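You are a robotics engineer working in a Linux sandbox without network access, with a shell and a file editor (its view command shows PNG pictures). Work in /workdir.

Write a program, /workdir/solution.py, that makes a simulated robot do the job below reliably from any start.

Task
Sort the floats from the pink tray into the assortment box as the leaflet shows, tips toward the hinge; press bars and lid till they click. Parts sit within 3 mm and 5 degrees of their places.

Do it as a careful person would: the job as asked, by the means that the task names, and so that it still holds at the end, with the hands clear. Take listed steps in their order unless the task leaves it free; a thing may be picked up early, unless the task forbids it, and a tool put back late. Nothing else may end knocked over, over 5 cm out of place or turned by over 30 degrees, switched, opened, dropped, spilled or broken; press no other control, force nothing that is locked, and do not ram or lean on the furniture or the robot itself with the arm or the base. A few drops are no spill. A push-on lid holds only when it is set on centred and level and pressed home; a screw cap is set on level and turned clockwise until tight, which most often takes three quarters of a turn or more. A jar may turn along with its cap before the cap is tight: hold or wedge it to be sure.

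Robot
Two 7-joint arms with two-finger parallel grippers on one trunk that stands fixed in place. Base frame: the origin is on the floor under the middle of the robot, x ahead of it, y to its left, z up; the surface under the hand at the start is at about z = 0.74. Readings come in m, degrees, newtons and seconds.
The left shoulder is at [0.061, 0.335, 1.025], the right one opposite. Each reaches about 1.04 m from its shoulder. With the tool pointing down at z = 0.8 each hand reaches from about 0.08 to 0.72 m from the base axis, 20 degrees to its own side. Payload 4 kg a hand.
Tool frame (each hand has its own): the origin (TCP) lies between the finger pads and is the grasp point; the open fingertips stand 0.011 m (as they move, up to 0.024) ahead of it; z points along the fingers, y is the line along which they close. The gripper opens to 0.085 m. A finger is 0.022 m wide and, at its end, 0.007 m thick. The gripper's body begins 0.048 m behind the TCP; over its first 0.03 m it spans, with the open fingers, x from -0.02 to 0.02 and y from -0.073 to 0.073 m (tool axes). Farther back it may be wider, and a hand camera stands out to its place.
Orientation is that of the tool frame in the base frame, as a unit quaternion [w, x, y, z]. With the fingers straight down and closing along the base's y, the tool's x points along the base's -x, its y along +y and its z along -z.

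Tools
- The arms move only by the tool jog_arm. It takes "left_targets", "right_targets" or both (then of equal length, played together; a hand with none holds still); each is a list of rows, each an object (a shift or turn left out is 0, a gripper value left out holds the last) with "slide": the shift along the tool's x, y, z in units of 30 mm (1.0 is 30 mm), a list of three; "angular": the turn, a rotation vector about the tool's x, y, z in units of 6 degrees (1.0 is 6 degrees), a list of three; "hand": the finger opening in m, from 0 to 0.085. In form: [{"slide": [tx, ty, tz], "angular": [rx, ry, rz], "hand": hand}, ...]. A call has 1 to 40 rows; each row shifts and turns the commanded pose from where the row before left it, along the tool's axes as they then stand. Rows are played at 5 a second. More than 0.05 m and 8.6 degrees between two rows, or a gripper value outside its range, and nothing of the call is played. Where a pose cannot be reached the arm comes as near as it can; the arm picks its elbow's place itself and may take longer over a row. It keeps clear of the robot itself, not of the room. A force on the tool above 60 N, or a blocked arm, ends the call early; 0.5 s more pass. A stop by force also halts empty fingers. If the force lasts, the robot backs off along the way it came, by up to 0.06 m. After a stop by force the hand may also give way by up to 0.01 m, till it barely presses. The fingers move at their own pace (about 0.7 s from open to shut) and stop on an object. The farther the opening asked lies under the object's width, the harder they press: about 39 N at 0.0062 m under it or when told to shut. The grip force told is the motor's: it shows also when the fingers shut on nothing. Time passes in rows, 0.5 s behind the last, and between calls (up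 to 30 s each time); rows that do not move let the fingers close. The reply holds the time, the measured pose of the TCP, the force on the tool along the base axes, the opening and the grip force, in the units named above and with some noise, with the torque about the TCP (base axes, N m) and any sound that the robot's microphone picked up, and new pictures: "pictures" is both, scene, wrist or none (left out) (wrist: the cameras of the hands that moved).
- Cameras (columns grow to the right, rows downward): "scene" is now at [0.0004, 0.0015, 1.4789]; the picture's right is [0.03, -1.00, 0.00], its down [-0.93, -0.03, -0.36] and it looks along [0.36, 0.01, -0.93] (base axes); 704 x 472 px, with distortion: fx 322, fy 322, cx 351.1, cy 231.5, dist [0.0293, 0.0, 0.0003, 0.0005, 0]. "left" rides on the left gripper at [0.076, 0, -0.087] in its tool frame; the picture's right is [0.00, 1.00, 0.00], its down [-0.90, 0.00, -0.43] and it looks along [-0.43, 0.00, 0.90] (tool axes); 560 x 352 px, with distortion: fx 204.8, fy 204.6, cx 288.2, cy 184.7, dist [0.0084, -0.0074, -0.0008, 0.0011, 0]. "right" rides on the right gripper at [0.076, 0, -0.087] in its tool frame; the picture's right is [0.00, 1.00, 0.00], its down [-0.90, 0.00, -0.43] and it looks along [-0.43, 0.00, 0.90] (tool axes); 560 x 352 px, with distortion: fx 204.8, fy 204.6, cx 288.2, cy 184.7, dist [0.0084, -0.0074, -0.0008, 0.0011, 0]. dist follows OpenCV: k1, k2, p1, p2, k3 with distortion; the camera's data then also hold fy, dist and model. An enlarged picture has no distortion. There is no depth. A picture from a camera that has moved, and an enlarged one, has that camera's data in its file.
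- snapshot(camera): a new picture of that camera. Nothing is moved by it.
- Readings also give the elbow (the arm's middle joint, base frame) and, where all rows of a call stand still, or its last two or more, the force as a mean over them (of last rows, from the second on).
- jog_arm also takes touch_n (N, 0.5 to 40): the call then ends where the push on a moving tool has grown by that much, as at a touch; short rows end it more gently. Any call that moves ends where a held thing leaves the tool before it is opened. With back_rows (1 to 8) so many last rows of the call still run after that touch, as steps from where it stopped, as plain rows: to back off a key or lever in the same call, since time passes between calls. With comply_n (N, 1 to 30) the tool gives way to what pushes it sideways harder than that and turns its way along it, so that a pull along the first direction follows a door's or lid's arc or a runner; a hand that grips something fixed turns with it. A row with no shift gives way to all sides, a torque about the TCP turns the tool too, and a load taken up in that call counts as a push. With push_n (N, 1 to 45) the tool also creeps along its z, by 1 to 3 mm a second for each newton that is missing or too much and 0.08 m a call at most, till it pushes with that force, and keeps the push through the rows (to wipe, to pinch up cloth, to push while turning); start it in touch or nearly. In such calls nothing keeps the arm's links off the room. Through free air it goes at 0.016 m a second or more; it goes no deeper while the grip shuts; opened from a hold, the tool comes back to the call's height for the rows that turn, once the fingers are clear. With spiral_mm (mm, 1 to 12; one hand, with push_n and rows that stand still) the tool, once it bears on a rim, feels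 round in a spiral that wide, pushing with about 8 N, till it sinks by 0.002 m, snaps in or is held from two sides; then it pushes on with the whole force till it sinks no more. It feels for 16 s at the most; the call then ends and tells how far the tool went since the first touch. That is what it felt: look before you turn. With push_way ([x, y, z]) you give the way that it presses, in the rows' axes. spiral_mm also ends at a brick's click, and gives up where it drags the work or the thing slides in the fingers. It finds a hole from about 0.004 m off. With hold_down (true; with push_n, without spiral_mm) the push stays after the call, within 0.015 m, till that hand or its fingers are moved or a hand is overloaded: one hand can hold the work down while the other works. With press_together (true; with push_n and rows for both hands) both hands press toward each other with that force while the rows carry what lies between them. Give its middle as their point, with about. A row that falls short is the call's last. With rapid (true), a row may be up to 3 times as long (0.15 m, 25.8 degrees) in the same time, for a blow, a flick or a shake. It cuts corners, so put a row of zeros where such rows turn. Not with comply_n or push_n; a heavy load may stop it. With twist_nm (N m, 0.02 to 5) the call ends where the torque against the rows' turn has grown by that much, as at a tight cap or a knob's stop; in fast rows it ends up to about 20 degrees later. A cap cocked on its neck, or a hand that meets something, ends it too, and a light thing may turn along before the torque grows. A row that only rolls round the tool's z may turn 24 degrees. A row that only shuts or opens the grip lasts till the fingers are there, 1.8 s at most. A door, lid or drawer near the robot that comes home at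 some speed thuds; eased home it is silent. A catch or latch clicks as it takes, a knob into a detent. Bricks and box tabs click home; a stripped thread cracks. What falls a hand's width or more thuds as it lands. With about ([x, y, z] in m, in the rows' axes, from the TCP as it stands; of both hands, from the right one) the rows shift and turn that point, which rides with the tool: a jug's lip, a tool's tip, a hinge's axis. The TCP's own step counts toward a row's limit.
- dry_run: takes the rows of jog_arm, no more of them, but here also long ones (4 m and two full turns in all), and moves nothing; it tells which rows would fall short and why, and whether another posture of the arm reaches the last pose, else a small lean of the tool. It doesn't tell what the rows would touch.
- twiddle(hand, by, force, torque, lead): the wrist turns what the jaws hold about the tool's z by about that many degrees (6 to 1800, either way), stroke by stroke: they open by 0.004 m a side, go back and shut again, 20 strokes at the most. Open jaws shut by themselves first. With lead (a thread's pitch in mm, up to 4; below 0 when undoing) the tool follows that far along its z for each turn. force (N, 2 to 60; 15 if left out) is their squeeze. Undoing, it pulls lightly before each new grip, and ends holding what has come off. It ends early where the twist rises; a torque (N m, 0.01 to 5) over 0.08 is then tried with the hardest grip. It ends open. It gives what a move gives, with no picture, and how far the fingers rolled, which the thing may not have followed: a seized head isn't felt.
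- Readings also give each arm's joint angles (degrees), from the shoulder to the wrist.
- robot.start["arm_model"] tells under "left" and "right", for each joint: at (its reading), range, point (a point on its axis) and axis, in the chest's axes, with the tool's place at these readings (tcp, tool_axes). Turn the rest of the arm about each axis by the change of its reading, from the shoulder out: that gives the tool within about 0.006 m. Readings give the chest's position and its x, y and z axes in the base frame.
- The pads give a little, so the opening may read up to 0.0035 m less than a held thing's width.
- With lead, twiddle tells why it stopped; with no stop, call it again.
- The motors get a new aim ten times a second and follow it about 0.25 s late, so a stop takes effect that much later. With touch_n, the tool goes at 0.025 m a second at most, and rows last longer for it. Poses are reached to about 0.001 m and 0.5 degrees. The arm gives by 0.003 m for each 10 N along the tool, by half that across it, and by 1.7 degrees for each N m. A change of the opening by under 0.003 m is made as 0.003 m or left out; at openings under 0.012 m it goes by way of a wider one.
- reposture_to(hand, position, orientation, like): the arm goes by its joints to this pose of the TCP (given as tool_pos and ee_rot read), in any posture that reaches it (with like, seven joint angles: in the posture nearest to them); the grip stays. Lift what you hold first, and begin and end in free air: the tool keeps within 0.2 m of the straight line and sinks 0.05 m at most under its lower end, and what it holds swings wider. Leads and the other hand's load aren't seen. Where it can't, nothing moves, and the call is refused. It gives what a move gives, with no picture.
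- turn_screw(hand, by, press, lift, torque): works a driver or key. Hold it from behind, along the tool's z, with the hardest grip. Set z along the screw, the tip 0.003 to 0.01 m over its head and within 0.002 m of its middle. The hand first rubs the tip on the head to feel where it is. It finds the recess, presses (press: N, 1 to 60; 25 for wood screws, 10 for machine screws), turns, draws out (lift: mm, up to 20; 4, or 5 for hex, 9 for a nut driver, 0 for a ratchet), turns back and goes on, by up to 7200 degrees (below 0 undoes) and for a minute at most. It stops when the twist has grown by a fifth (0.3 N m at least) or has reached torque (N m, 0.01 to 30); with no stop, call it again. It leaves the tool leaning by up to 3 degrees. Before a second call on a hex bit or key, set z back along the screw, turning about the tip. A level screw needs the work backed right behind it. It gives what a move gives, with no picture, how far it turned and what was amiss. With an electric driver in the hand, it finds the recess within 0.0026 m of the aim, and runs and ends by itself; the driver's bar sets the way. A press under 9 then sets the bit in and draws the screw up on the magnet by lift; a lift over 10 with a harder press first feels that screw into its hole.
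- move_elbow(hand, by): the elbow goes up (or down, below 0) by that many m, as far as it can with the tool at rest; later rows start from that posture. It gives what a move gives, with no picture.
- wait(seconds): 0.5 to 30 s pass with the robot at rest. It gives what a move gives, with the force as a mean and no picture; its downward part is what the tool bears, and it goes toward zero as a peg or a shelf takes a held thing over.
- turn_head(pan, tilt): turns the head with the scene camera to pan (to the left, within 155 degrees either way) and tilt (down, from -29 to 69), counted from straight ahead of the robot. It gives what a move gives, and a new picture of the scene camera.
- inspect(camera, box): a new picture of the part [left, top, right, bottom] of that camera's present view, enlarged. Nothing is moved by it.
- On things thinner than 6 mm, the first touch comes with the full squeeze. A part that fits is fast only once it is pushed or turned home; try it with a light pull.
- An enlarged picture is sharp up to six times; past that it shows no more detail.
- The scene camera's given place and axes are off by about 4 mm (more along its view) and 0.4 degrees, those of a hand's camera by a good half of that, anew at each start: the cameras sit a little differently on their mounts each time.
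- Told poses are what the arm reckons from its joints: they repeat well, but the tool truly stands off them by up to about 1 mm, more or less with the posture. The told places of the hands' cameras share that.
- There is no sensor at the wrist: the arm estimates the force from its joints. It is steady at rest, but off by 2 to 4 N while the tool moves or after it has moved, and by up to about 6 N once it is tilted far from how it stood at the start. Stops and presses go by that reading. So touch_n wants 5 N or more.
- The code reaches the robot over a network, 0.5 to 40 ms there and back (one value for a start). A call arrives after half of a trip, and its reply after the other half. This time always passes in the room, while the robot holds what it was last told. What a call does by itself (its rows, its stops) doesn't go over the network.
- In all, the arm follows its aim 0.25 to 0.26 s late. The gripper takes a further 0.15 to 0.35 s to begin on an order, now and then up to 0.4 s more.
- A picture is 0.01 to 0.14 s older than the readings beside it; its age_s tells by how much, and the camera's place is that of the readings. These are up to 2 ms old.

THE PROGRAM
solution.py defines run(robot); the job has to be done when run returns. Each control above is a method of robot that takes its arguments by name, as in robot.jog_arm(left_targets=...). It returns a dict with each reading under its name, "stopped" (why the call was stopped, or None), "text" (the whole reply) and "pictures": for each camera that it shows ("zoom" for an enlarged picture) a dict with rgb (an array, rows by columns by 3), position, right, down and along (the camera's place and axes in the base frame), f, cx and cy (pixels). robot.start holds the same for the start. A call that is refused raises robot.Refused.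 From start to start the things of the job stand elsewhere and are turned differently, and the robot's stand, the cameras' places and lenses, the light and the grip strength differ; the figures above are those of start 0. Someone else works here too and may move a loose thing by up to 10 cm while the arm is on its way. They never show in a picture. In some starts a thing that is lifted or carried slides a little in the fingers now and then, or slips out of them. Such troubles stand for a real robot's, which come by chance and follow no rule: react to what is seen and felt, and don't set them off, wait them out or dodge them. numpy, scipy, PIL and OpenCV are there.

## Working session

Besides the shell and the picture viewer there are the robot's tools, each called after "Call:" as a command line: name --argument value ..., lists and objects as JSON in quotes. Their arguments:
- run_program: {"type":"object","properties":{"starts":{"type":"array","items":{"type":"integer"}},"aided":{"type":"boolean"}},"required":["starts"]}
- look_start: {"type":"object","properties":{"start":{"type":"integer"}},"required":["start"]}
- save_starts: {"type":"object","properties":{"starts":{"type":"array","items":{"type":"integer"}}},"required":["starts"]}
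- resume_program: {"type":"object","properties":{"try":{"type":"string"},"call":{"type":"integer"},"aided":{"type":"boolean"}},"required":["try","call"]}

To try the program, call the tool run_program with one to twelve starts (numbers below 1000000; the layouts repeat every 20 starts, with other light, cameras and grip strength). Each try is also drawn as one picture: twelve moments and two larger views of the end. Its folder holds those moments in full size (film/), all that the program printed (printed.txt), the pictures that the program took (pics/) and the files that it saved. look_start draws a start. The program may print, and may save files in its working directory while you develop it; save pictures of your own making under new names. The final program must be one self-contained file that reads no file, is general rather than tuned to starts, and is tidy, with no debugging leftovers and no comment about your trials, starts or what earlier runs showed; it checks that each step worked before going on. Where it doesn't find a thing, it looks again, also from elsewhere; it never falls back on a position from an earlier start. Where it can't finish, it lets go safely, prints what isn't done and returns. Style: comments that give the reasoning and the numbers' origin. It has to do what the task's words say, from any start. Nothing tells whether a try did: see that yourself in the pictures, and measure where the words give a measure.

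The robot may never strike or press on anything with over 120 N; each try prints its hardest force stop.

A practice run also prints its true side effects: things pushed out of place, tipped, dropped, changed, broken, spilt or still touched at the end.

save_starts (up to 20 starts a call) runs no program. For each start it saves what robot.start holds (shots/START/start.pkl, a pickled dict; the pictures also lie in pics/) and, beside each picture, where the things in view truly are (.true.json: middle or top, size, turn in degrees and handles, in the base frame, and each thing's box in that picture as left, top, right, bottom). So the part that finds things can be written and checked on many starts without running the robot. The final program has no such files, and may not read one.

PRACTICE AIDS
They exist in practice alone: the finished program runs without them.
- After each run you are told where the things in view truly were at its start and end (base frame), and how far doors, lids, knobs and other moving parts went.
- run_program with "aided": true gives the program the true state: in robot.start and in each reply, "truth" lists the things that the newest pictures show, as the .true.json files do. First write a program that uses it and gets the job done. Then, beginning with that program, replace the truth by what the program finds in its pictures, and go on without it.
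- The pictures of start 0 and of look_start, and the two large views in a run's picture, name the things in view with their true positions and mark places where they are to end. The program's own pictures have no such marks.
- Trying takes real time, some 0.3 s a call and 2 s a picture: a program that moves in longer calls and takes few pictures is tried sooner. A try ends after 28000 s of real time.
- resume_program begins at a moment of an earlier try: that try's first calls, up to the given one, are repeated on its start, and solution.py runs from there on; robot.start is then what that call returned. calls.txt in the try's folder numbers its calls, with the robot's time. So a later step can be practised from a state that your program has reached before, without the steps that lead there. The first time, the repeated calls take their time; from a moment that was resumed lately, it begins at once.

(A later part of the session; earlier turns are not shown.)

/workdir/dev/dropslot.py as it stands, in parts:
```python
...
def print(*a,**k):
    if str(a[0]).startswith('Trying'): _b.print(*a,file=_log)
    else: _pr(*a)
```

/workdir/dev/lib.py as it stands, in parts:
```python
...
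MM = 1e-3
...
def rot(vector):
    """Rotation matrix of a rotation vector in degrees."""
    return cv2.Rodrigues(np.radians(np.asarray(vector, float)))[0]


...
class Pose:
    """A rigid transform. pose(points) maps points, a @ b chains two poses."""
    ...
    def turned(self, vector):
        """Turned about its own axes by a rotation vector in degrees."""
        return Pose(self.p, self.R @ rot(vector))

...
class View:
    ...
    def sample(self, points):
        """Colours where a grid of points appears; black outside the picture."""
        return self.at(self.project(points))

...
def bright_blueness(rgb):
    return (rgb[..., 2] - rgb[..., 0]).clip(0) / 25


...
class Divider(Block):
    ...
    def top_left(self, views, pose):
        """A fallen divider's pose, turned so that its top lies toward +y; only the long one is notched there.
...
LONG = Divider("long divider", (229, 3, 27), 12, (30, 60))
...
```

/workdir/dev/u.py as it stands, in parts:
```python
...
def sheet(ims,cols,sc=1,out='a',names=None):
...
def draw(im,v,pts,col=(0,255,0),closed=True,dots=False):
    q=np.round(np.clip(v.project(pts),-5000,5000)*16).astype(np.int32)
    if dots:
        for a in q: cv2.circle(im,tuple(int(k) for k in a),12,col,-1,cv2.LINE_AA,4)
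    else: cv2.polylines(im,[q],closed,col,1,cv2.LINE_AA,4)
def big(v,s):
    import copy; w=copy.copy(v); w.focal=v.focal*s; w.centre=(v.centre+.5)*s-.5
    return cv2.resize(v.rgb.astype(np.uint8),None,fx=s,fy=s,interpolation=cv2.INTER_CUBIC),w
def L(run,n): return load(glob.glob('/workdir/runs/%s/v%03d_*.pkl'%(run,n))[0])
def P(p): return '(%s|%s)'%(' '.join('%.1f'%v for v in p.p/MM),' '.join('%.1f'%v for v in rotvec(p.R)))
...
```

```bash
cd /workdir && sed -n 266,400p src/60_job.py
```

```text
                return
            self.draw_tray(shift)
        raise Trouble("the tray is not back in its place")

    # ---- fetching a part

    def searches(self, part):
        """Ever wider looks for a part; after each the bench knows more."""
        bench = self.bench
        yield
        if part in FLOATS:
            self.clear_tray()
            yield
        for views in self.overviews():
            for view, centre, half in views:
                bench.note((find_floats if part in FLOATS else find_blocks)(view, centre, half), centre, 0)
            yield

    def locate(self, place):
        """A loose part for this place as seen from near by: the arm over it, the sighting and the view."""
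        bench, part, doubts = self.bench, place.part, self.bench.doubted

        def effort(thing):
            """Strays in the box come first, since they are in the way; then the easiest to take."""
            if within(bench.box, BOX_HALF, thing.pose.p):
                return doubts(thing), 0, norm(thing.pose.p - bench.box(place.pose.p))
            grasp = bench.plan_grasp(self.arm_for(part, thing.pose.p), thing)
            return doubts(thing), 1, (grasp.cost if grasp else 99) - 10 * thing.score

        # The more often a sighting has come to nothing, the wider the look before it is tried again.
        for stage, _ in enumerate(self.searches(part)):
            while known := [thing for thing in bench.loose if thing.part.name == part.name and doubts(thing) <= stage]:
                rough = min(known, key=effort)
                bench.loose.remove(rough)
                arm, length = self.arm_for(part, rough.pose.p), part.half[0] + 0.04
                # From its side its height and slope show; first from the side that turns the wrist less.
                outward = heading(rough.pose.p - arm.pivots[0])
                across = outward + wrap(rough.pose.yaw + 90 - outward, 180) + 180 * doubts(rough)
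                view = self.peer(arm, level(rough.pose.p, across), (0.045, length), 0.13)
                centre, half = rough.pose.at_height(TABLE).p, (length + 0.03,) * 2
                seen = bench.note((find_floats if part in FLOATS else find_blocks)(view, centre, half), centre, 0.025)
                if seen := [thing for thing in seen if thing.part.name == part.name]:
                    return arm, min(seen, key=lambda thing: norm(thing.pose.p - centre)), view
                bench.doubts.append(rough.pose.p)
        bench.misses[part.name] += 1
        raise Trouble(f"no loose {part.name} is to be seen")

    def pick(self, place):
        """Grips a loose part for this place where it lies; returns the arm, the sighting and the grasp."""
        bench = self.bench
        arm, thing, far = self.locate(place)
        part, grasp = thing.part, bench.plan_grasp(arm, thing)
        bench.doubts.append(thing.pose.p)
        # A flat part that escaped the fingers twice may lie beside something low that is not on record.
        if grasp is None or part.flat and bench.doubted(thing) % 3 == 0:
            self.make_room(arm, thing)
            raise Trouble(f"there was no room to take the {part.name}")
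        self.go(arm, (thing.pose @ grasp.tool).backed(HOVER), grasp.opening)
        bench.loose.remove(thing)
        # A second look tells that it is still there and, together with the first, how high it lies.
        near = arm.look(thing.pose(corners(part.half[0] + 0.012, 0.025, (-part.half[2], part.half[2]))))
        pose = part.fit([far, near], thing.pose, (2, 2, 5 if part in FLOATS else 2, 0.2, 3, 3)).pose
        if part in FLOATS:
            resting = part.lying(pose, bench.ground(pose.p))
            if abs(resting.p[2] - pose.p[2]) < 3.5 * MM:
                pose = resting
        thing = part.fit([near], pose, (0.5, 1, 0, 0, 0, 1))
        if thing.score < 0.85 * bench.sure(part) or not bench.is_loose(thing):
            raise Trouble(f"the {part.name} is no longer where it was")
        if part in FLOATS or abs(thing.pose.R[2, 1]) < 0.1:
            thing = thing._replace(pose=thing.pose.unrolled())
        tool = (thing.pose @ grasp.tool).backed(-7 * MM * part.flat)
        if bench.cradle_of(thing):
            # Fingertips that end at its widest line stay off its neighbours and off the cradle's ribs.
            tool = tool.backed(part.bite - part.radius)
            arm.grip(2 * (part.radius + SNUG))
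        if arm.feel(tool, 3 * MM) or not grasp.firm:
            # A fingertip that stands on something beside the part may get past closer in,
            # and leaning pads that shut in one go would flick the part away.
            arm.follow([arm.aim.backed(2 * MM)])
            arm.grip(2 * (part.half[1] + SNUG))
            if part.flat:
                arm.trim(tool)
            if arm.feel(tool, 1.5 * MM) and not part.flat:
                arm.follow([arm.aim.backed(0.5 * MM)])
        try:
            arm.take(part, part.top_left([far, near], thing.pose) if part.flat else thing.pose)
        except Trouble:
            bench.snags.append(tool(fingertip(0) * Z))
            bench.loose.append(thing)
            raise
        bench.doubts.pop()
        return arm, thing, grasp

    def make_room(self, arm, thing):
        """Frees a hemmed-in part by moving the tray, the board or the part itself."""
        bench, rolls = self.bench, thing.part in FLOATS
        if rolls and bench.ground(thing.pose.p) == TRAY_FLOOR and self.clear_tray():
            return
        if plan := bench.plan_widening(arm, thing):
            self.drag(arm, *plan, push_n=10)
            bench.note_board(plan[1])
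        elif plan := bench.plan_drag(arm, thing):
            # A float rolls out from under the fingertips, so it gets a short stroke that eases off.
            shift = 0.02 * unit(plan[1]) + 3 * MM * Z if rolls else plan[1]
            self.drag(arm, plan[0], shift, **({} if rolls else {"push_n": 6, "comply_n": 15}))
            bench.note([thing._replace(pose=thing.pose.moved(shift))], thing.pose.p, 0.01)

    def drag(self, arm, tool, shift, **pressing):
        """Draws a thing along with the shut fingertips, which cling to it better than what it lies on."""
        self.go(arm, tool.backed(HOVER), 0)
        if arm.feel(tool.backed(-5 * MM)) and arm.pose.p[2] < tool.p[2] + 6 * MM:
            arm.follow(arm.line(arm.aim, arm.aim.moved(shift), 4 * MM), **pressing)
            arm.rebase()
        arm.move(arm.aim.backed(HOVER), 8 * MM)

    def put_back(self, arm):
        """Lays the held part down in the open, where it can be taken well."""
        spot = self.bench.plan_rest(arm)
        tool = spot @ arm.taken.inv()
        self.go(arm, tool.moved(HOVER * Z))
        self.feel_down(arm, tool)
        self.bench.loose.append(Thing(arm.part, spot, 1))
        arm.let_go()

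    def hand_over(self, giver):
        """Rights a fallen part: the hands lean toward each other, and the other one takes it by its top."""
        bench, taker, fallen = self.bench, self.other(giver), giver.part
        part = next(block for block in (LONG, SHORT, BAR) if block.fallen is fallen)
        self.measure_load(giver)
        held = giver.held.turned(-90 * X)
        grasp = max(grasps(part)[:2], key=lambda grasp: norm((held @ grasp.tool).p))
        # The part's top faces the taker's side, 45 degrees up, and the giver's fingers are square to it.
        top, fingers = unit(Z + taker.sign * Y), -unit(Z + giver.sign * Y)
        points = bench.obstacles()
```

```bash
cd /workdir && cat src/55_grasp.py; cat dev/u.py; cat dev/leftrest.py dev/divonly.py; cat runs/060_start242/log.txt | head -80
```

```text
# ---------------------------------------------------------------- the hand's shape, and grasps

def fingertip(opening):
    """How far the fingertips stand ahead of the TCP; they swing back as they open."""
    return np.interp(opening, (0.025, 0.04, 0.06, 0.075, 0.085), (0.024, 0.0224, 0.019, 0.015, 0.011))


def pointing_at(spot, opening=0):
    """The tool pose that has its fingertips on spot, fingers against spot's z."""
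    return spot @ Pose(fingertip(opening) * Z, DOWN)


def clearance(tool, opening, points, load=None):
    """The least gaps from the points to the fingers (with the load's corners, if given) and to the rest.

    Each block (x from, to, |y| from, to, z of its front; mm) reaches back without end, so a pose that is
    clear can also be approached along the fingers.
    """
    w, tip = opening / 2 / MM, fingertip(opening) / MM
    fingers = [(-11, 11, w, w + 7.5, tip), (-7.5, 7.5, w, w + 13.5, tip - 7)]
    if load is not None:
        (x0, _, _), (x1, y1, z1) = load.min(0) / MM, load.max(0) / MM
        fingers.append((x0, x1, -99, max(y1, w + 7.5), z1))
    body = [(-19, 19, -99, w + 26, tip - 40), (-19, 19, -99, min(w + 45, 73), -35), (-20, 20, -99, 68, -50),
            (-42, 42, -99, 42, -75), (-56, 102, -99, 18, -76), (-45, 82, -99, 48, -132)]
    x, y, z = tool.inv()(points).T / MM
    y = np.abs(y)
    return [min(np.max([x0 - x, x - x1, y0 - y, y - y1, z - z1], 0).min(initial=99)
                for x0, x1, y0, y1, z1 in blocks) * MM for blocks in (fingers, body)]


# tool is the tool's pose in the part's frame. A grasp that isn't firm serves only to move a part into the open.
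Grasp = namedtuple("Grasp", "tool opening firm cost")
SNUG = 1.5 * MM  # the least gap between a pad and the part on the way down


@cache
def grasps(part):
    """Ways to take the part, cheapest first: the upright ones at its best hold, with room beside the pads."""
    (_, side, height), found = part.half, []
    for (rank, (along, turn)), roll, pitch, gap in product(enumerate(part.holds), (0, 6, -6, 14, -14, 24, -24),
                                                           (0, 12, -12, 28, -28, 45, -45), (6 * MM, 3 * MM, SNUG)):
        axes = Pose(along * MM * X, rot(part.tilt * Y) @ rot(roll * X) @ rot(pitch * Y) @ rot(turn * Z) @ DOWN)
        # Leaning lowers a corner of a fingertip, which has to stay above what the part lies on.
        dip = np.abs(np.sin(np.radians([roll, pitch]))) @ (side + SNUG + 7 * MM, 10 * MM)
        depth = min(part.bite - height, height - 0.5 * MM - dip)
        firm = pitch == 0 and abs(roll) <= 6 if part in FLOATS else roll == 0 and abs(pitch) <= 12
        if depth > 2 * MM - height:
            cost = rank + abs(roll) / 2 + abs(pitch) / 3 + 0.6 * (6 - gap / MM) + 15 * (not firm)
            found.append(Grasp(axes.backed(fingertip(2 * side) - depth), 2 * (side + gap), firm, cost))
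    return sorted(found, key=lambda grasp: grasp.cost)


# ---------------------------------------------------------------- what is where

class Bench:
    """All that has been seen on the table."""

    def __init__(self):
        self.box = self.tray = self.board = None
        self.lid_open, self.shaken, self.board_drawn = True, False, False
        self.tall, self.loose, self.done = [], [], []
        self.vacated = []  # parts as they lay before they were taken: free spots with room for the hand
        self.snags = []  # where the fingertips were when a grasp failed
        self.doubts = []  # where a part seemed to lie that then could not be taken
        self.misses = Counter()  # how often each kind was searched for in vain

    @property
    def todo(self):
        return [place for place in PLACES if place not in self.done]

    def creep_ahead(self, part):
        """How far the bars that are still to be snapped on, and the lid, will turn a placed part."""
        return part.creep * (1 + sum(place in KEEPERS for place in self.todo))

    def note_box(self, pose):
        """Pressing shifts the box by up to 3 mm. Anything more was a push, which may have thrown the floats."""
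        rim = corners(*BOX_HALF)
        if any(place in CRADLES for place in self.done):
            self.shaken |= norm(pose(rim) - self.box(rim)).max() > 4 * MM
        self.box = pose

    def note_board(self, shift):
        """The board has been drawn aside, so what lay on it has to be looked for afresh."""
        self.loose, self.vacated = ([thing for thing in things if self.ground(thing.pose.p) != BOARD_TOP]
                                    for things in (self.loose, self.vacated))
        self.board, self.board_drawn = self.board.moved(shift), True

    def fixtures(self):
        """Points of the box, its lid and the parts in place."""
        if self.box is None:
            return np.zeros((0, 3))
        placed = [place.pose(place.part.surface) for place in self.done]
        return self.box(np.concatenate([BOX_POINTS] + [LID_POINTS] * self.lid_open + placed))

    def obstacles(self, but=None):
        """Points of all that is known, but for a part that is to be taken and whatever else it was mistaken for."""
        own = spine(but.part, but.pose) if but else []
        loose = [thing.pose(thing.part.surface) for thing in self.loose if overlap(thing, own, 8 * MM) < 0.5]
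        tray = [self.tray(TRAY_POINTS)] if self.tray else []
        board = [self.board(wall(corners(*BOARD_HALF), [0]))] if self.board else []
        return np.concatenate([self.fixtures()] + self.tall + loose + tray + board)

    def ground(self, point):
        """The height of what lies under point."""
        floors = (self.box, BOX_HALF, FLOOR), (self.tray, TRAY_HALF, TRAY_FLOOR), (self.board, BOARD_HALF, BOARD_TOP)
        return next((z for frame, half, z in floors if frame and within(frame, half, point)), TABLE)

    def sure(self, part):
        """The score from which a sighting counts. It is lowered when the whole table showed no better one."""
        return part.sure * (1 - 0.08 * min(self.misses[part.name], 3))

    def doubted(self, thing):
        return sum(norm(thing.pose.p - point) < 0.02 for point in self.doubts)

    def is_loose(self, thing):
        """Whether a sighting is more than a likeness that a label or the parts in place give."""
        placed = [spine(part, self.box @ pose) for part, pose in self.done if type(part) is type(thing.part)]
        if overlap(thing, placed, 6 * MM) > 0.6 or all(part.name != thing.part.name for part, _ in self.todo):
            return False
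        if thing.part in FLOATS:
            on_label, across = overlap(thing, self.box(LABEL_SPINES), 7 * MM) > 0.5, overlap(thing, placed, 3 * MM) > 0
            return thing.score > max(0.72 * on_label, 0.62 * across)
        alike = [spine(part, self.box @ pose) for part, pose in self.done if part.name == thing.part.name]
        return overlap(thing, alike, 0.025) < 0.6

    def note(self, things, centre, radius):
        """Takes in fresh sightings, which replace all older ones within radius; returns the loose ones."""
        def among(thing, others):
            return any(thing.part.name == part.name and norm(thing.pose.p - pose.p) < 0.011 for part, pose, _ in others)

        fresh = []
        for thing in sorted(things, key=lambda thing: -thing.score):
            if thing.score > self.sure(thing.part) and self.is_loose(thing) and not among(thing, fresh):
                fresh.append(thing)
        self.loose = fresh + [old for old in self.loose if self.is_loose(old)
                              and norm((old.pose.p - centre)[:2]) > radius and not among(old, fresh)]
        return fresh

    def cradle_of(self, thing):
        """The open place between whose ribs a float already lies the right way round, or None."""
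        for place in self.todo:
            seat = self.box @ place.pose
            if (place in CRADLES and place.part is thing.part and within(seat, (0.02, 4 * MM), thing.pose.p)
                    and abs(wrap(thing.pose.yaw - seat.yaw)) < 30):
                return place
        return None

    def slotted(self, thing, place):
        """Whether a divider has dropped right into its place; beside its slots it would be 5 mm off."""
        ends = (self.box @ place.pose).inv()(spine(thing.part, thing.pose)[[0, -1]])
        return thing.part in (LONG, SHORT) and norm(np.abs(ends) - thing.part.half * X).max() < 3 * MM

    def plan_grasp(self, arm, thing, shift=0 * X, limit=60):
        """The cheapest grasp within reach that costs less than limit, or None. Grazing a neighbour costs."""
        pose, points, cheapest = thing.pose.moved(shift), self.obstacles(but=thing), None
        points = points[norm(points - pose.p) < 0.2 + thing.part.half[0] / 2]
        graze = MM if thing.part.flat else 3 * MM
        for grasp in grasps(thing.part):
            if grasp.cost >= limit:
                break
            tool, swept = pose @ grasp.tool, corners(0.011, grasp.opening / 2, [fingertip(grasp.opening)])
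            fingers, body = clearance(tool, grasp.opening, points, swept)
            failed = sum(norm(tool(fingertip(0) * Z) - snag) < 0.012 for snag in self.snags)
            cost = grasp.cost + 8 * max(0, 1 - fingers / MM) + 15 * failed
            if cost < limit and fingers > -graze and body > 4 * MM and arm.reaches(tool, tool.backed(HOVER)):
                cheapest, limit = grasp._replace(cost=cost), cost
        return cheapest

    def plan_drag(self, arm, thing):
        """Where to set the shut fingertips on a hemmed-in part, and the least shift that frees it; or None."""
        part, pose, points = thing.part, thing.pose, self.obstacles(but=thing)
        heights = pose(part.surface)[:, 2]
        beside = points[(points[:, 2] > heights.min()) & (points[:, 2] < heights.max() + 0.012)]

        def met(shift):
            return np.all(np.abs(pose.moved(shift).inv()(beside)[:, :2]) < part.half[:2] - 3 * MM, axis=1).sum()

        for distance, turn in product((0.012, 0.025, 0.05, 0.08, 0.11, 0.15), (90, -90, 0, 180, 5, -5, 175, -175)):
            shift = distance * rot((pose.yaw + turn) * Z)[:, 0]
            way = np.linspace(0 * X, shift, 25)
            # The tray stands close to the table's front edge.
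            overhangs = (pose.p + shift)[0] < min(pose.p[0], (self.tray or self.box).p[0] - TRAY_HALF[0] + 0.015)
            blocked = max(map(met, way)) > met(0 * X) + 1
            if overhangs or blocked or not self.plan_grasp(arm, thing, shift, 40 if part in FLOATS else 20):
                continue
            spots = (0,) if abs(turn) == 90 else (0, 0.4, -0.4, 0.8, -0.8)
            for aside, lean, along, spin in product((0, 6, -6), (0, 15, -15, 30, -30), spots, (90, -90, 0, 180)):
                top = level(pose(part.half * (along, 0, 1) + aside * MM * Y), pose.yaw)
                tool = pointing_at(top.turned(lean * X).turned(spin * Z))
                if (all(min(clearance(tool.moved(step + 7 * MM * Z), 0, points)) > MM for step in way[::6])
                        and arm.reaches(tool.backed(HOVER), tool.moved(shift))):
                    return tool, shift
        return None

    def plan_widening(self, arm, thing):
        """The same for the board, if the part lies in the gap between it and the box, which may be too narrow."""
        board, point = self.board, thing.pose.p
        if (self.board_drawn or not board or self.ground(point) != TABLE
                or not (within(board, BOARD_HALF + 0.045, point) and within(self.box, BOX_HALF + 0.045, point))):
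            return None
        points = self.obstacles()
        tools = [pointing_at(board @ level(x * MM * X, 180)) for x in (0, -15, 15, -30, 30)]
        tool = max(tools, key=lambda tool: (arm.reaches(tool), min(0.01, *clearance(tool, 0, points))))
        # It is moved once only, by less than the 50 mm that the task allows.
        return tool, 0.035 * board.R[:, 1] * np.sign(board.R[:, 1] @ (board.p - self.box.p))

    def plan_rest(self, arm):
        """Where to lay the held part down: the roomiest level spot that one of its sort was taken from."""
        part, points = arm.part, self.obstacles()
        spots = [(level(old.pose.p + (part.half - old.part.half) * Z, old.pose.yaw + turn).turned(-part.tilt * Y),
                  abs(old.pose.R[2, 0] - np.sin(np.radians(old.part.tilt))))
                 for old in self.vacated if type(old.part) is type(part) for turn in (0, 180)]
        # Failing that, the bare table beyond the board on the right, or for the left arm the tray. While the
        # dividers go in, the tray is still full and unmoved, so then it is the bare table beyond the tray.
        spares = [self.box.p - 0.48 * Y] + ([self.tray(0.21 * isinstance(part, Divider) * Y)] if self.tray else [])
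        spots += [(Pose(point).at_height(self.ground(point) + part.half[2]), 0.15) for point in spares]

        def cost(option):
            spot, slope = option
            tool = spot @ arm.taken.inv()
            room = min(0.01, *clearance(tool, arm.width, points, arm.taken(part.surface)))
            return 2 * (not arm.reaches(tool)) - 100 * room + 5 * slope + abs(wrap(tool.yaw - arm.pose.yaw)) / 1000

        return min(spots, key=cost)[0]

    def plan_seat(self, arm, place):
        """The held part's pose in the box: the way round that keeps the hand clear and shows it the labels."""
        def cost(seat):
            tool = self.box @ seat @ arm.held.inv()
            cramped = min(clearance(tool, arm.width + 4 * MM, self.fixtures())) < 0
            return norm((tool @ MOUNT).p - self.box(-0.04 * Y)) + cramped + 2 * (not arm.reaches(tool))

        # A float that rests tilted comes to lie ahead of where it is let go, by about 0.1 mm a degree.
        part = place.part
        aim = (place.pose @ Pose(-0.1 * MM * part.tilt * X)).moved(part.drop * Z)
        return min((aim.turned((turn - self.creep_ahead(part)) * Z) for turn in part.turns), key=cost)
import sys;sys.tracebacklimit=-3 if 0 else 3
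import sys,pickle,glob,re,time
sys.path.insert(0,'/workdir/dev')
from lib import *
np.set_printoptions(suppress=True,precision=2,linewidth=170)
def load(f):
    d=pickle.load(open(f,'rb')); v=View.__new__(View)
    if 'png' in d: d['rgb']=cv2.imdecode(d.pop('png'),1)
    v.rgb=d.pop('rgb').astype(np.float32); v.told=Pose(*d.pop('told')); v.pose=Pose(*d.pop('pose')); v.size=np.array(v.rgb.shape[1::-1])
    for k,x in d.items(): setattr(v,k,Pose(*x[1:]) if isinstance(x,tuple) and len(x)==3 and isinstance(x[0],str) and x[0]=='P' else x)
    if '/007_' in f:
        v.centre=v.centre-0.5
        if hasattr(v,'tool'):
            v.mount=Pose(np.array([75.75,0,-87])*MM,rot([-19.99,-19.99,88.36])); v.tool=Pose(v.tool.p,v.told.R@v.mount.R.T); v.told=v.pose=v.tool@v.mount
    if re.search(r'/0(09|10|11|12)_',f) and hasattr(v,'tool') and v.pose.p[2]<1.3: v.pose=v.pose@Pose(np.array([0,.38,-1.93])*MM)
    return v
def num(f): return int(re.search(r'start(\d+)',f).group(1))
def files(p): return sorted(glob.glob('/workdir/runs/'+p),key=lambda f:(num(f),f))
def sheet(ims,cols,sc=1,out='a',names=None):
    ims=[np.clip(i,0,255).astype(np.uint8) for i in ims]; ims=[np.dstack([i]*3) if i.ndim==2 else i for i in ims]
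    h=max(i.shape[0] for i in ims);w=max(i.shape[1] for i in ims);o=[]
    for n,i in enumerate(ims):
        c=np.zeros((h,w,3),np.uint8);c[:i.shape[0],:i.shape[1]]=i
        c=cv2.resize(c,None,fx=sc,fy=sc,interpolation=cv2.INTER_CUBIC if sc>1 else cv2.INTER_AREA)
        if names: cv2.putText(c,str(names[n]),(3,13),0,0.5,(0,255,255),1)
        o.append(c)
    while len(o)%cols:o.append(o[0]*0)
    cv2.imwrite('/workdir/pics/%s.png'%out,np.vstack([np.hstack(o[r:r+cols]) for r in range(0,len(o),cols)])[...,::-1])
def draw(im,v,pts,col=(0,255,0),closed=True,dots=False):
    q=np.round(np.clip(v.project(pts),-5000,5000)*16).astype(np.int32)
    if dots:
        for a in q: cv2.circle(im,tuple(int(k) for k in a),12,col,-1,cv2.LINE_AA,4)
    else: cv2.polylines(im,[q],closed,col,1,cv2.LINE_AA,4)
def big(v,s):
    import copy; w=copy.copy(v); w.focal=v.focal*s; w.centre=(v.centre+.5)*s-.5
    return cv2.resize(v.rgb.astype(np.uint8),None,fx=s,fy=s,interpolation=cv2.INTER_CUBIC),w
def L(run,n): return load(glob.glob('/workdir/runs/%s/v%03d_*.pkl'%(run,n))[0])
def P(p): return '(%s|%s)'%(' '.join('%.1f'%v for v in p.p/MM),' '.join('%.1f'%v for v in rotvec(p.R)))
def show(v,things,s=1.5):
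    im,w=big(v,s)
    for (part,pose,*_),col in zip(things,[(0,255,0),(255,255,0),(0,255,255)]*20):
        if isinstance(part,Block):
            draw(im,w,pose(part.silhouette(pose.inv()(v.pose.p)).points),col,dots=True)
        else:
            p,n,sg=part.skin(pose.inv()(v.pose.p)); draw(im,w,pose(p[sg==-1]),col,dots=True)
    return im
def pic(run,n):
    import json; f='/workdir/runs/%s/pics/%03d_zoom'%(run,n); d=json.load(open(f+'.json')); d['rgb']=cv2.imread(f+'.png')[...,::-1]
    v=View(d); v.tool=v.pose@MOUNT.inv(); return v


_st={'drop':1,'fail':1}
_ins=Job.insert
def _i2(self,arm,place):
    if _st['drop']:
        _st['drop']=0; b=self.bench
        spot=level((b.box.p[0],b.box.p[1]-0.5,TABLE+0.03),0).turned(25*X)
        self.go(arm,min((spot.turned(t*Z)@arm.held.inv() for t in (0,180)),key=lambda p:abs(wrap(p.yaw-arm.pose.yaw))))
        arm.grip(0.05); arm.part=None; b.vacated=[]
        raise Trouble('test drop')
    return _ins(self,arm,place)
Job.insert=_i2
_fd=Job.feel_down
def _f2(self,arm,goal):
    if _st['fail'] and arm is self.left:
        _st['fail']=0; return False
    return _fd(self,arm,goal)
Job.feel_down=_f2
_pr=Bench.plan_rest
def _p(self,arm):
    r=_pr(self,arm); _b.print('rest',arm.side,P(r)); return r
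Bench.plan_rest=_p


def _w(self):
    for arm in self.arms:
        self.persist(self.calibrate, arm)
    self.persist(self.find_box)
    self.persist(self.view_box, self.left)
    while len(self.bench.done) < 2:
        self.persist(self.install, self.bench.todo[0])
Job.work=_w
   elbow [0.5, 11.4, 24.0, 89.5, -4.6, 80.0, -156.1] [0.4318, 0.4554, 1.073] 1.7
   jog#2 l 40  t10 [ 400.5  547.7 1060.6] y-113 w85.2 g0 F [-0.2  1.1 -0.7] j [-39  13  -8 143]  
   jog#3 l 3  t11 [ 399.2  549.8 1060.9] y-120 w85.2 g0 F [-0.7  1.5 -0.2] j [-40  13  -9 151]  
  view v001_calibrate
  calib left 1.00 (0.8 -1.1 0.3|-0.1 -0.1 -0.1)
   jog#5 r 15  t15 [ 399.5 -550.1 1060.7] y120 w85.2 g0 F [-0.2  1.2  0.3] j [-12  13  27 159]  
  view v002_calibrate
  calib right 1.00 (-1.0 -1.1 0.2|0.1 0.2 0.2)
 - find_box #6 real 11
  view v003_scene
  view v004_scene
  view v005_scene
  fit_box box (469.4 113.9 742.8|0.0 0.0 8.9) 4.00 err [ -2.6   3.9 -14.2] -0
  fit_box box (485.3 116.5 742.8|0.0 0.0 8.9) 0.04 err [ 13.3   6.5 -14.2] -0
  fit_box box (438.6 109.2 742.8|0.0 0.0 8.9) 0.00 err [-33.4  -0.8 -14.2] -0
  fit_box box (469.6 113.9 742.8|0.0 0.0 9.0) 4.00 err [ -2.4   3.9 -14.2] -0
  fit_box box (486.6 116.7 742.8|0.0 0.0 9.0) 0.18 err [ 14.6   6.7 -14.2] -0
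  fit_box box (438.7 109.0 742.8|0.0 0.0 8.9) 0.00 err [-33.3  -1.  -14.2] -0
   jog#11 r 29  t23 [461.9 162.9 873.7] y-81 w85.2 g0 F [1.4 0.  0.3] j [  65   56   39 -114]  
  view v006_view_box
  fit_box box (471.3 111.4 742.8|0.0 0.0 8.6) 4.00 err [ -0.7   1.4 -14.2] -0
  tray (490.0 193.0 755.0|0.0 0.0 0.0)
   seen + long divider (467.7 -93.2 770.9|-1.5 -0.0 -179.7) 0.81 err [-4.3  1.8  9.9] 0
   seen + short divider (474.6 -135.0 758.9|0.0 -0.0 -179.6) 0.97 err [ 2.6  0.  -2.1] 0
   seen + keeper bar (540.3 -194.7 751.9|-0.1 0.4 -179.6) 0.79 err [123.3 199.3   5.9] -83
   seen + keeper bar (541.0 -245.1 751.2|-0.4 0.2 0.3) 0.96 err [124.  148.9   5.2] -83
   seen - keeper bar* (296.3 287.5 747.8|-10.4 -2.8 88.9) 0.43 err [-120.7  681.5    1.8] 6
  tray (490.0 369.0 755.0|0.0 0.0 0.0)
  tray None
   seen + long divider (470.4 -94.4 769.0|-2.7 0.1 -179.7) 0.89 err [-1.6  0.6  8. ] 0
   seen + short divider (474.7 -135.2 758.3|-0.3 -0.0 -179.6) 0.97 err [ 2.7 -0.2 -2.7] 0
   seen + keeper bar (540.0 -194.5 752.3|0.4 0.1 0.4) 0.83 err [123.  199.5   6.3] -83
   seen + keeper bar (353.6 -249.1 751.4|-0.5 -0.3 138.5) 1.00 err [-63.4 144.9   5.4] 55
   seen + keeper bar (540.4 -244.7 751.8|-0.2 0.4 -179.7) 0.94 err [123.4 149.3   5.8] -83
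   seen + keeper bar (419.2 -393.3 748.0|-1.3 -2.7 83.5) 0.97 err [2.2 0.7 2. ] 1
   seen - keeper bar* (754.7 -66.3 754.3|-2.6 2.4 89.2) 0.52 err [337.7 327.7   8.3] 6
   elbow [53.0, 53.0, 6.2, 54.4, -5.5, 72.9, -128.9] [0.462, 0.163, 0.8745] 27.7
   jog#14 r 29  t34 [ 399.8 -549.8 1060.8] y120 w85.2 g0 F [0.5 0.3 1.7] j [-69  20 -51 137]  
   jog#15 l 14  t38 [463.  160.6 872.5] y-81 w85.2 g0 F [-0.5 -0.3 -1.3] j [ 12  30 -14  49]  
  view v007_view_box
  fit_box box (471.9 111.2 742.8|0.0 0.0 8.7) 4.00 err [ -0.1   1.2 -14.2] -0
== install 0 long divider #16 real 32
   jog#17 l 2  t38 [462.6 160.6 911.8] y-81 w85.2 g0 F [-1.1  0.5 -0.3] j [ 11  26 -15  50]  
   jog#18 l 13  t42 [ 399.2  549.8 1060.5] y-120 w85.2 g0 F [0.5 0.4 0.4] j [-41  13 -11 150]  
   elbow [-63.7, 17.9, -41.8, 87.3, 12.0, 79.5, 141.0] [0.4, -0.55, 1.0606] 42.8
   jog#20 r 15  t46 [470.6 -94.8 899.2] y90 w85.2 g0 F [ 1.   0.2 -1.3] j [  8  35 -33  41]  
  view v008_peer
   seen + long divider (471.3 -95.4 761.4|-0.1 0.0 179.9) 0.98 err [-0.7 -0.4  0.4] -0
   seen + short divider (471.4 -135.6 760.6|0.0 0.0 179.8) 1.00 err [-0.6 -0.6 -0.4] -0
   seen - keeper bar* (534.8 -201.5 746.2|11.6 2.0 173.6) 0.65 err [117.8 192.5   0.2] -89
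   seen + keeper bar* (536.7 -196.9 752.1|-1.9 -2.6 2.0) 0.71 err [119.7 197.1   6.1] -81
  grasp ('(30.0 0.0 25.5|180.0 0.0 0.0)', 15, True, 0.0)
   elbow [22.8, 31.3, -10.6, 93.5, 6.8, 55.8, 54.5] [0.4706, -0.0946, 0.8993] 48.7
   jog#23 r 14  t52 [441.8 -95.  822. ] y180 w14.9 g0 F [1.3 1.5 0.6] j [ 10  39 -31 123]  
  view v009_pick
  fit pick long divider (472.3 -95.1 762.2|1.0 0.0 179.8) 0.89 d (-0.9 -0.2 0.8|0.0 -0.7 -0.1) err [ 0.3 -0.1  1.2] -0
  fit pick long divider (472.3 -95.0 762.2|1.0 0.0 179.9) 0.97 d (-0.0 -0.1 -0.0|-0.0 0.0 0.1) err [ 0.3 -0.   1.2] -0
   jog#25 r 12 {'touch_n': 6} t55 [442.4 -95.  788.7] y180 w14.9 g0 F [1.  1.6 1. ] j [ 12  43 -29 121]  
   jog#26 r 1  t56 [442.3 -95.  788.6] y180 w2.9 g31 F [0.9 1.5 0.9] j [ 12  43 -29 121]  
   jog#27 r 1  t57 [442.3 -94.9 788.7] y180 w2.9 g31 F [0.9 1.7 0.9] j [ 12  43 -29 121]  
   jog#28 r 5  t58 [442.4 -95.1 823.9] y180 w2.9 g31 F [ 1.5  0.9 -0.5] j [ 10  40 -32 123]  
   elbow [24.2, 36.0, -10.5, 102.8, 8.9, 42.6, 140.2] [0.4423, -0.0949, 0.8238] 59.8
   jog#30 r 1  t60 [442.2 -95.2 830. ] y180 w2.9 g31 F [0.5 1.3 0.3] j [ 24  35 -10 140]  
   jog#31 r 40  t69 [ 441.2 -343.2  829.7] y-98 w2.9 g31 F [ 0.4 -0.2 -0.4] j [ 16  39  48 -32]  
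   jog#32 r 15  t72 [ 440.8 -400.2  793.7] y180 w2.9 g31 F [-0.7  0.1 -1.4] j [  8  54  59 -96]  
   jog#33 r 1  t74 [ 440.5 -400.   793.8] y180 w50.4 g0 F [-0.6  0.1 -0.9] j [  9  54  59 -96]  
Trying again: test drop.
== install 0 long divider #33 real 73
 - check_box 0 long divider #33 real 73
   elbow [-14.5, 41.3, 19.8, 110.0, -43.8, 54.3, -115.1] [0.4407, -0.4001, 0.7938] 76.4
   jog#35 r 1  t77 [ 441.2 -410.6  814.2] y180 w50.4 g0 F [-0.3 -0.6 -1. ] j [ -14   39   21 -116]  
   jog#36 r 19  t81 [407.3 151.6 872.5] y-81 w50.4 g0 F [ 0.5 -0.2 -0.3] j [  58   47    9 -130]  
  view v010_view_box
  fit_box box (471.1 111.3 742.8|0.0 0.0 8.7) 4.00 err [ -0.9   1.3 -14.2] -0
   seen - pink float (520.5 109.3 749.2|0.0 0.0 8.8) 0.52 err [ -52.5 -228.7   -0.8] 19
   seen - lime float (405.5 91.6 750.2|0.0 -4.0 10.9) 0.47 err [   3.5 -300.4   -0.8] 13
   seen - orange float (512.5 193.0 751.7|0.0 -7.0 11.7) 0.45 err [ 27.5 -90.   -1.3] 25
   jog#38 r 5  t85 [522.2 169.  872.8] y-81 w50.4 g0 F [0.3 0.7 0.8] j [  49   61    9 -125]  
  view v011_view_box
  fit_box box (471.6 111.7 742.8|0.0 0.0 8.6) 4.00 err [ -0.4   1.7 -14.2] -0
```

```bash
cd /workdir && sed -n 80,175p runs/060_start242/log.txt | grep -v elbow | cut -c1-150
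```

```text
  fit_box box (471.6 111.7 742.8|0.0 0.0 8.6) 4.00 err [ -0.4   1.7 -14.2] -0
   seen - orange float (529.1 109.2 751.8|0.0 -7.0 -0.7) 0.51 err [  44.1 -173.8   -1.2] 12
   seen - lime float (430.5 96.2 750.1|6.2 0.1 177.2) 0.46 err [  28.5 -295.8   -0.9] -1
   seen - orange float (519.1 192.7 751.6|-10.0 -0.6 -162.5) 0.42 err [ 34.1 -90.3  -1.4] 30
   jog#40 r 29  t93 [ 399.6 -550.8 1059.6] y120 w50.4 g0 F [ 0.4  2.4 -0.3] j [-67  19 -47 138]  
  view v012_scene
  view v013_scene
  view v014_scene
   seen + short divider (467.1 -133.1 770.5|-1.9 -0.0 -179.9) 0.94 err [-4.9  1.9  9.5] 0
   seen + keeper bar (540.2 -194.9 751.9|-0.0 0.4 -179.6) 0.81 err [123.2 199.1   5.9] -83
   seen + keeper bar (539.6 -244.7 752.9|-0.5 0.2 0.2) 0.97 err [122.6 149.3   6.9] -83
   seen - keeper bar* (296.0 284.2 748.9|-6.1 -6.1 90.4) 0.44 err [-121.   678.2    2.9] 8
   seen - keeper bar* (760.6 151.0 751.9|0.5 0.0 71.7) 0.42 err [343.6 545.    5.9] -11
   seen + long divider* (471.6 -394.4 750.6|-6.1 -4.0 -178.5) 0.98 err [1.6 1.6 0.6] 0
   seen + short divider (474.6 -135.4 758.8|-0.0 -0.0 -179.7) 0.94 err [ 2.6 -0.4 -2.2] 0
   seen + keeper bar (541.5 -245.6 750.4|0.1 0.3 -179.7) 0.97 err [124.5 148.4   4.4] -83
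   seen + keeper bar (540.9 -195.2 751.0|-0.5 -0.0 0.2) 0.94 err [123.9 198.8   5. ] -83
   seen + keeper bar (353.8 -249.4 750.6|-0.6 -0.2 138.4) 0.99 err [-63.2 144.6   4.6] 55
   seen - keeper bar* (754.1 -66.3 754.9|-2.2 1.8 89.9) 0.52 err [337.1 327.7   8.9] 7
   seen + keeper bar (416.8 -390.5 751.8|1.0 -0.3 83.5) 0.83 err [-0.2  3.5  5.8] 1
   seen - keeper bar* (761.4 -59.6 747.2|13.9 -7.1 106.0) 0.46 err [344.4 334.4   1.2] 23
   jog#46 r 30  t105 [ 471.  -394.4  879.8] y-89 w50.4 g0 F [0.3 1.8 0.5] j [ -5  26   4 -76]  
  view v015_peer
   seen + long divider* (470.0 -395.4 750.0|-6.7 1.9 -179.2) 1.00 err [-0.   0.6  0. ] -0
  grasp ('(-38.0 -0.0 22.8|0.0 180.0 0.0)', 39, True, 1.0)
   jog#48 r 15  t109 [ 511.8 -396.2  804.4] y0 w39.6 g0 F [ 1.  -0.2 -0.6] j [-20  41 -18  -4]  
  view v016_pick
  fit pick long divider* (470.0 -395.5 750.3|-6.7 1.9 -179.2) 1.00 d (0.0 0.1 0.3|-0.0 -0.0 0.0) err [-0.   0.5  0.3] -0
  fit pick long divider* (470.0 -395.5 750.3|-6.7 1.9 -179.2) 1.00 d (0.0 -0.0 0.0|-0.0 0.0 0.0) err [-0.   0.5  0.3] -0
   jog#50 r 14 {'touch_n': 6} t112 [ 508.6 -395.4  763.4] y1 w39.6 g0 F [1.  0.3 0.8] j [-18  45 -16  -6] stopped in row 14 (right hand): touch 
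   jog#51 r 1  t113 [ 509.5 -395.5  765.4] y1 w39.6 g0 F [ 0.4  0.4 -0.6] j [-18  45 -16  -6]  
   jog#52 r 1  t114 [ 509.1 -395.2  765.5] y1 w30.5 g0 F [ 1.1  0.5 -1.1] j [-18  45 -15  -6]  
   jog#53 r 2 {'touch_n': 6} t115 [ 509.3 -395.1  764. ] y1 w30.5 g0 F [0.6 0.5 1.5] j [-18  45 -15  -6]  
   jog#54 r 1  t116 [ 509.6 -395.   764.3] y1 w26.9 g17 F [0.1 0.7 2.9] j [-18  45 -15  -6]  
   jog#55 r 1  t117 [ 509.6 -395.   764.3] y1 w26.9 g17 F [0.7 0.6 3.4] j [-18  45 -15  -6]  
   jog#56 r 5  t118 [ 509.6 -395.5  798.6] y1 w26.9 g18 F [ 0.4  0.1 -0.3] j [-18  41 -16  -5]  
 - hand_over  #56 real 116
  view v017_measure_load
  load (-38.2 -0.1 17.1|-0.2 179.8 0.0) change (-0.3 -0.1 -0.2|-0.0 -0.1 -0.1)
   jog#58 r 1  t119 [ 510.9 -395.2  813. ] y1 w26.9 g17 F [-0.3  1.5 -1. ] j [-19  40 -17  -4]  
   jog#59 r 32  t126 [ 483.9 -212.1  861.3] y-179 w26.9 g17 F [ 0.6 -1.6 -2.7] j [ -12   40    1 -126]  
   jog#60 l 25  t131 [ 553.6 -146.5  903.1] y0 w23.3 g0 F [ 1.9  0.2 -0.9] j [ 18  48 -15   6]  
   jog#61 l 2  t132 [ 553.6 -146.3  903.2] y0 w23.3 g0 F [ 1.9  0.3 -0.8] j [ 18  48 -15   6]  
   jog#62 l 2  t133 [ 551.4 -146.8  903.5] y0 w23.3 g0 F [ 2.   0.2 -1.2] j [ 18  47 -16   6]  
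   jog#63 l 13 {'touch_n': 6} t136 [ 551.8 -181.7  868.6] y0 w23.3 g0 F [ 2.2  0.9 -1.8] j [ 22  52 -16   6]  
   jog#64 l 1  t138 [ 552.5 -181.5  867.9] y0 w2.9 g31 F [ 1.5  1.6 -1.8] j [ 22  53 -16   6]  
   jog#65 l 1  t138 [ 552.5 -181.5  868. ] y0 w2.9 g30 F [ 1.6  1.7 -1.8] j [ 22  53 -16   6]  
   jog#66 r 1  t140 [ 483.8 -212.3  861.7] y-180 w30.7 g0 F [-0.2 -0.6 -2.2] j [ -12   39    1 -125]  
   jog#67 r 5  t141 [ 483.6 -237.   886.5] y180 w30.7 g0 F [-0.6 -1.  -0.9] j [ -15   37    2 -128]  
   jog#68 r 40  t150 [ 410.4 -510.1 1037.5] y81 w30.7 g0 F [ 0.5  0.5 -0.7] j [-60  19 -39 101]  
   jog#69 r 8  t152 [ 399.8 -550.1 1059.2] y120 w30.7 g0 F [ 0.3  0.9 -0.9] j [-66  19 -46 139]  
   jog#70 l 10  t154 [470.4 111.9 872.7] y0 w2.9 g31 F [ 0.2  0.7 -0.9] j [ 38  32  15 -18]  
 - insert  0 long divider #70 real 159
   jog#71 l 2  t155 [470.3 111.8 919.3] y0 w2.9 g31 F [ 0.3  0.6 -1.1] j [ 39  28  16 -20]  
   jog#72 l 28  t161 [439.9 106.6 891.6] y-171 w0.0 g28 F [-0.4  1.1  0.6] j [ 13  30 -25 126] stopped in row 26 (left hand): the held thing left the 
Trying again: the long divider has slipped from the fingers.
== install 0 long divider #72 real 167
 - check_box 0 long divider #72 real 167
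   jog#73 l 15  t164 [406.6 152.3 872.9] y-81 w0.0 g28 F [ 0.7  0.7 -1.1] j [24 24 -2 52]  
  view v018_view_box
  fit_box box (471.6 111.2 742.8|0.0 0.0 8.9) 2.00 err [ -0.4   1.2 -14.2] -0
   seen - orange float (515.5 193.5 751.6|-10.6 -0.5 -173.3) 0.42 err [ 30.5 -89.5  -1.4] 19
   seen + long divider (473.9 101.3 755.6|2.3 -26.0 -169.5) 0.82 err [-0.1  1.3 -0.4] -0
   jog#75 l 5  t168 [521.3 170.4 872.7] y-81 w0.0 g28 F [ 1.2  1.  -0.6] j [18 34 -1 61]  
  view v019_view_box
  fit_box box (472.2 111.5 742.8|0.0 0.0 8.8) 1.81 err [  0.2   1.5 -14.2] -0
   seen - wooden float (428.4 177.1 750.3|0.1 -4.0 -1.6) 0.46 err [  27.4 -104.9   -0.7] -13
   seen + long divider (473.4 105.1 755.8|0.3 0.0 -171.3) 0.86 err [-0.6  5.1 -0.2] -0
   jog#77 l 2  t171 [521.3 169.5 912.2] y-81 w0.0 g28 F [ 0.2  1.1 -1.1] j [18 31 -1 61]  
   jog#78 l 13  t174 [ 398.3  549.  1061.6] y-120 w0.0 g27 F [ 0.8  1.  -0.3] j [-31  13   1 152]  
   jog#79 l 2  t175 [ 398.4  548.9 1061.6] y-120 w0.0 g28 F [ 0.8  1.1 -0.3] j [-31  13   1 152]  
   jog#80 l 2  t176 [ 400.6  550.  1060.6] y-120 w0.0 g28 F [ 0.7  0.6 -0.7] j [-31  13   1 152]  
   jog#82 r 20  t181 [472.1 105.2 884.6] y99 w30.7 g0 F [0.6 1.2 1.2] j [ 33  50 -28  38]  
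   jog#83 r 2  t182 [472.2 105.1 885. ] y99 w30.7 g0 F [0.6 1.1 1.2] j [ 33  50 -28  38]  
   jog#84 r 2  t183 [473.2 104.2 885.9] y99 w30.7 g0 F [0.2 1.3 0.7] j [ 33  50 -28  38]  
  view v020_peer
   seen + long divider (472.9 104.5 756.1|-0.0 -0.0 -171.5) 0.93 err [-1.1  4.5  0.1] -0
  grasp ('(30.0 0.0 25.5|180.0 0.0 0.0)', 15, True, 0.0)
   jog#86 r 14  t187 [443.3  99.7 815.7] y-171 w14.9 g0 F [ 0.   1.2 -0.1] j [ 26  57 -46 112]  
  view v021_pick
  fit pick long divider (473.2 104.2 755.9|-0.3 -0.0 -171.4) 0.93 d (-0.2 0.3 -0.2|0.0 -0.2 0.0) err [-0.8  4.2 -0.1] -0
  fit pick long divider (473.2 104.1 755.9|-0.3 -0.0 -171.5) 0.88 d (-0.0 0.1 0.0|0.0 0.0 -0.0) err [-0.8  4.1 -0.1] -0
   jog#88 r 12 {'touch_n': 6} t190 [442.9 100.1 781.1] y-171 w14.9 g0 F [ 1.   0.8 -0.2] j [ 26  60 -44 111]  
   jog#89 r 1  t191 [443.  100.3 781.6] y-171 w2.9 g31 F [1.4 1.4 0.8] j [ 26  60 -44 111]  
   jog#90 r 1  t192 [442.8 100.  781.6] y-171 w2.9 g31 F [0.3 0.9 1.6] j [ 26  60 -44 111]  
   jog#91 r 5  t193 [443.2  99.6 815.9] y-171 w2.9 g31 F [ 0.5  0.8 -1.7] j [ 26  57 -46 112]  
 - insert  0 long divider #91 real 204
   jog#93 r 1  t196 [442.9 100.  829.8] y-171 w2.9 g30 F [ 1.7  0.3 -0.3] j [ 40  49 -15 130]  
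   jog#94 r 3  t197 [441.5 106.9 828.8] y-171 w2.9 g31 F [2.1 0.2 0.5] j [ 40  49 -15 130]  
  view v022_insert
  fit_box box (471.5 112.4 742.8|0.0 0.0 8.5) 2.25 err [ -0.5   0.4 -14.2] -0
  view v023_measure_load
  load (-30.8 0.1 25.6|-180.0 -0.1 -0.2) change (0.1 -0.1 -0.0|0.0 0.1 -0.0)
```

```bash
cd /workdir/dev && cat > t_top.py <<'E'
from u import *
vs=[L('060_start242',n) for n in (15,16)]
pose=Pose(np.array([470.0,-395.5,750.3])*MM,rot([-6.7,1.9,-179.2]))
strip = np.array([[(x, y, 0) for x in range(-20, 21)] for y in range(4, 11)]) * MM
for way in (pose,pose.turned(180*Z)):
    print([round(float(black_tophat(bright_blueness(v.sample(way(strip))).mean(0), 9)[4:-4].max()),2) for v in vs], way.R[:,1])
    for v in vs: print(bright_blueness(v.sample(way(strip))).mean(0))
r=LONG.fallen.top_left(vs,pose); print(P(r), r.R[:,1])
ims=[]
for v in vs:
    im,w=big(v,1.5); draw(im,w,r(np.array([[0,0,0],[0,0.03,0]])),closed=False); ims.append(im)
for n in (17,18,19,20):
    ims.append(big(L('060_start242',n),1.5)[0])
sheet(ims,3,0.6)
E
python3 t_top.py; ls ../runs/060_start242/film; grep -n "def bright_blueness" -A6 lib.py
```

```text
[4.11, 3.13] [ 0.01 -1.   -0.02]
[4.52 4.53 4.55 4.5  4.5  4.5  4.51 4.51 4.49 4.49 4.48 4.49 4.47 4.49 4.44 4.37 4.37 4.15 2.92 0.97 0.25 1.12 3.11 4.24 4.34 4.35 4.33 4.35 4.35 4.3  4.33 4.33 4.31
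 4.26 4.29 4.24 4.24 4.25 4.26 4.2  4.21]
[4.44 4.48 4.44 4.46 4.47 4.48 4.48 4.45 4.46 4.45 4.45 4.44 4.45 4.46 4.43 4.38 4.38 4.38 4.09 3.17 1.83 1.13 1.48 2.64 3.71 4.17 4.26 4.25 4.21 4.24 4.26 4.24 4.19
 4.17 4.18 4.19 4.19 4.13 4.12 4.13 4.14]
[0.04, 0.05] [-0.01  1.    0.02]
[4.03 4.04 4.06 4.1  4.11 4.11 4.14 4.13 4.19 4.21 4.19 4.19 4.16 4.23 4.25 4.24 4.27 4.27 4.23 4.27 4.3  4.28 4.33 4.34 4.34 4.35 4.33 4.36 4.4  4.41 4.42 4.44 4.41
 4.41 4.45 4.48 4.47 4.49 4.46 4.51 4.48]
[4.33 4.36 4.35 4.36 4.36 4.34 4.39 4.38 4.41 4.41 4.4  4.37 4.38 4.38 4.39 4.42 4.45 4.44 4.44 4.41 4.43 4.43 4.43 4.45 4.45 4.46 4.51 4.47 4.5  4.49 4.52 4.52 4.51
 4.49 4.46 4.5  4.5  4.5  4.52 4.51 4.5 ]
(470.0 -395.5 750.3|-6.7 1.9 -179.2) [ 0.01 -1.   -0.02]
00_0s.png
01_60s.png
02_119s.png
03_212s.png
04_327s.png
05_506s.png
06_737s.png
07_915s.png
08_1129s.png
09_1420s.png
10_1749s.png
11_1955s.png
288:def bright_blueness(rgb):
289-    return (rgb[..., 2] - rgb[..., 0]).clip(0) / 25
290-
291-
292-def sameness(rgb):
293-    """For a thing that may be brighter or darker than its ground: likeness to the innermost sample."""
294-    return -norm(rgb - rgb[:, :1]) / 16
```

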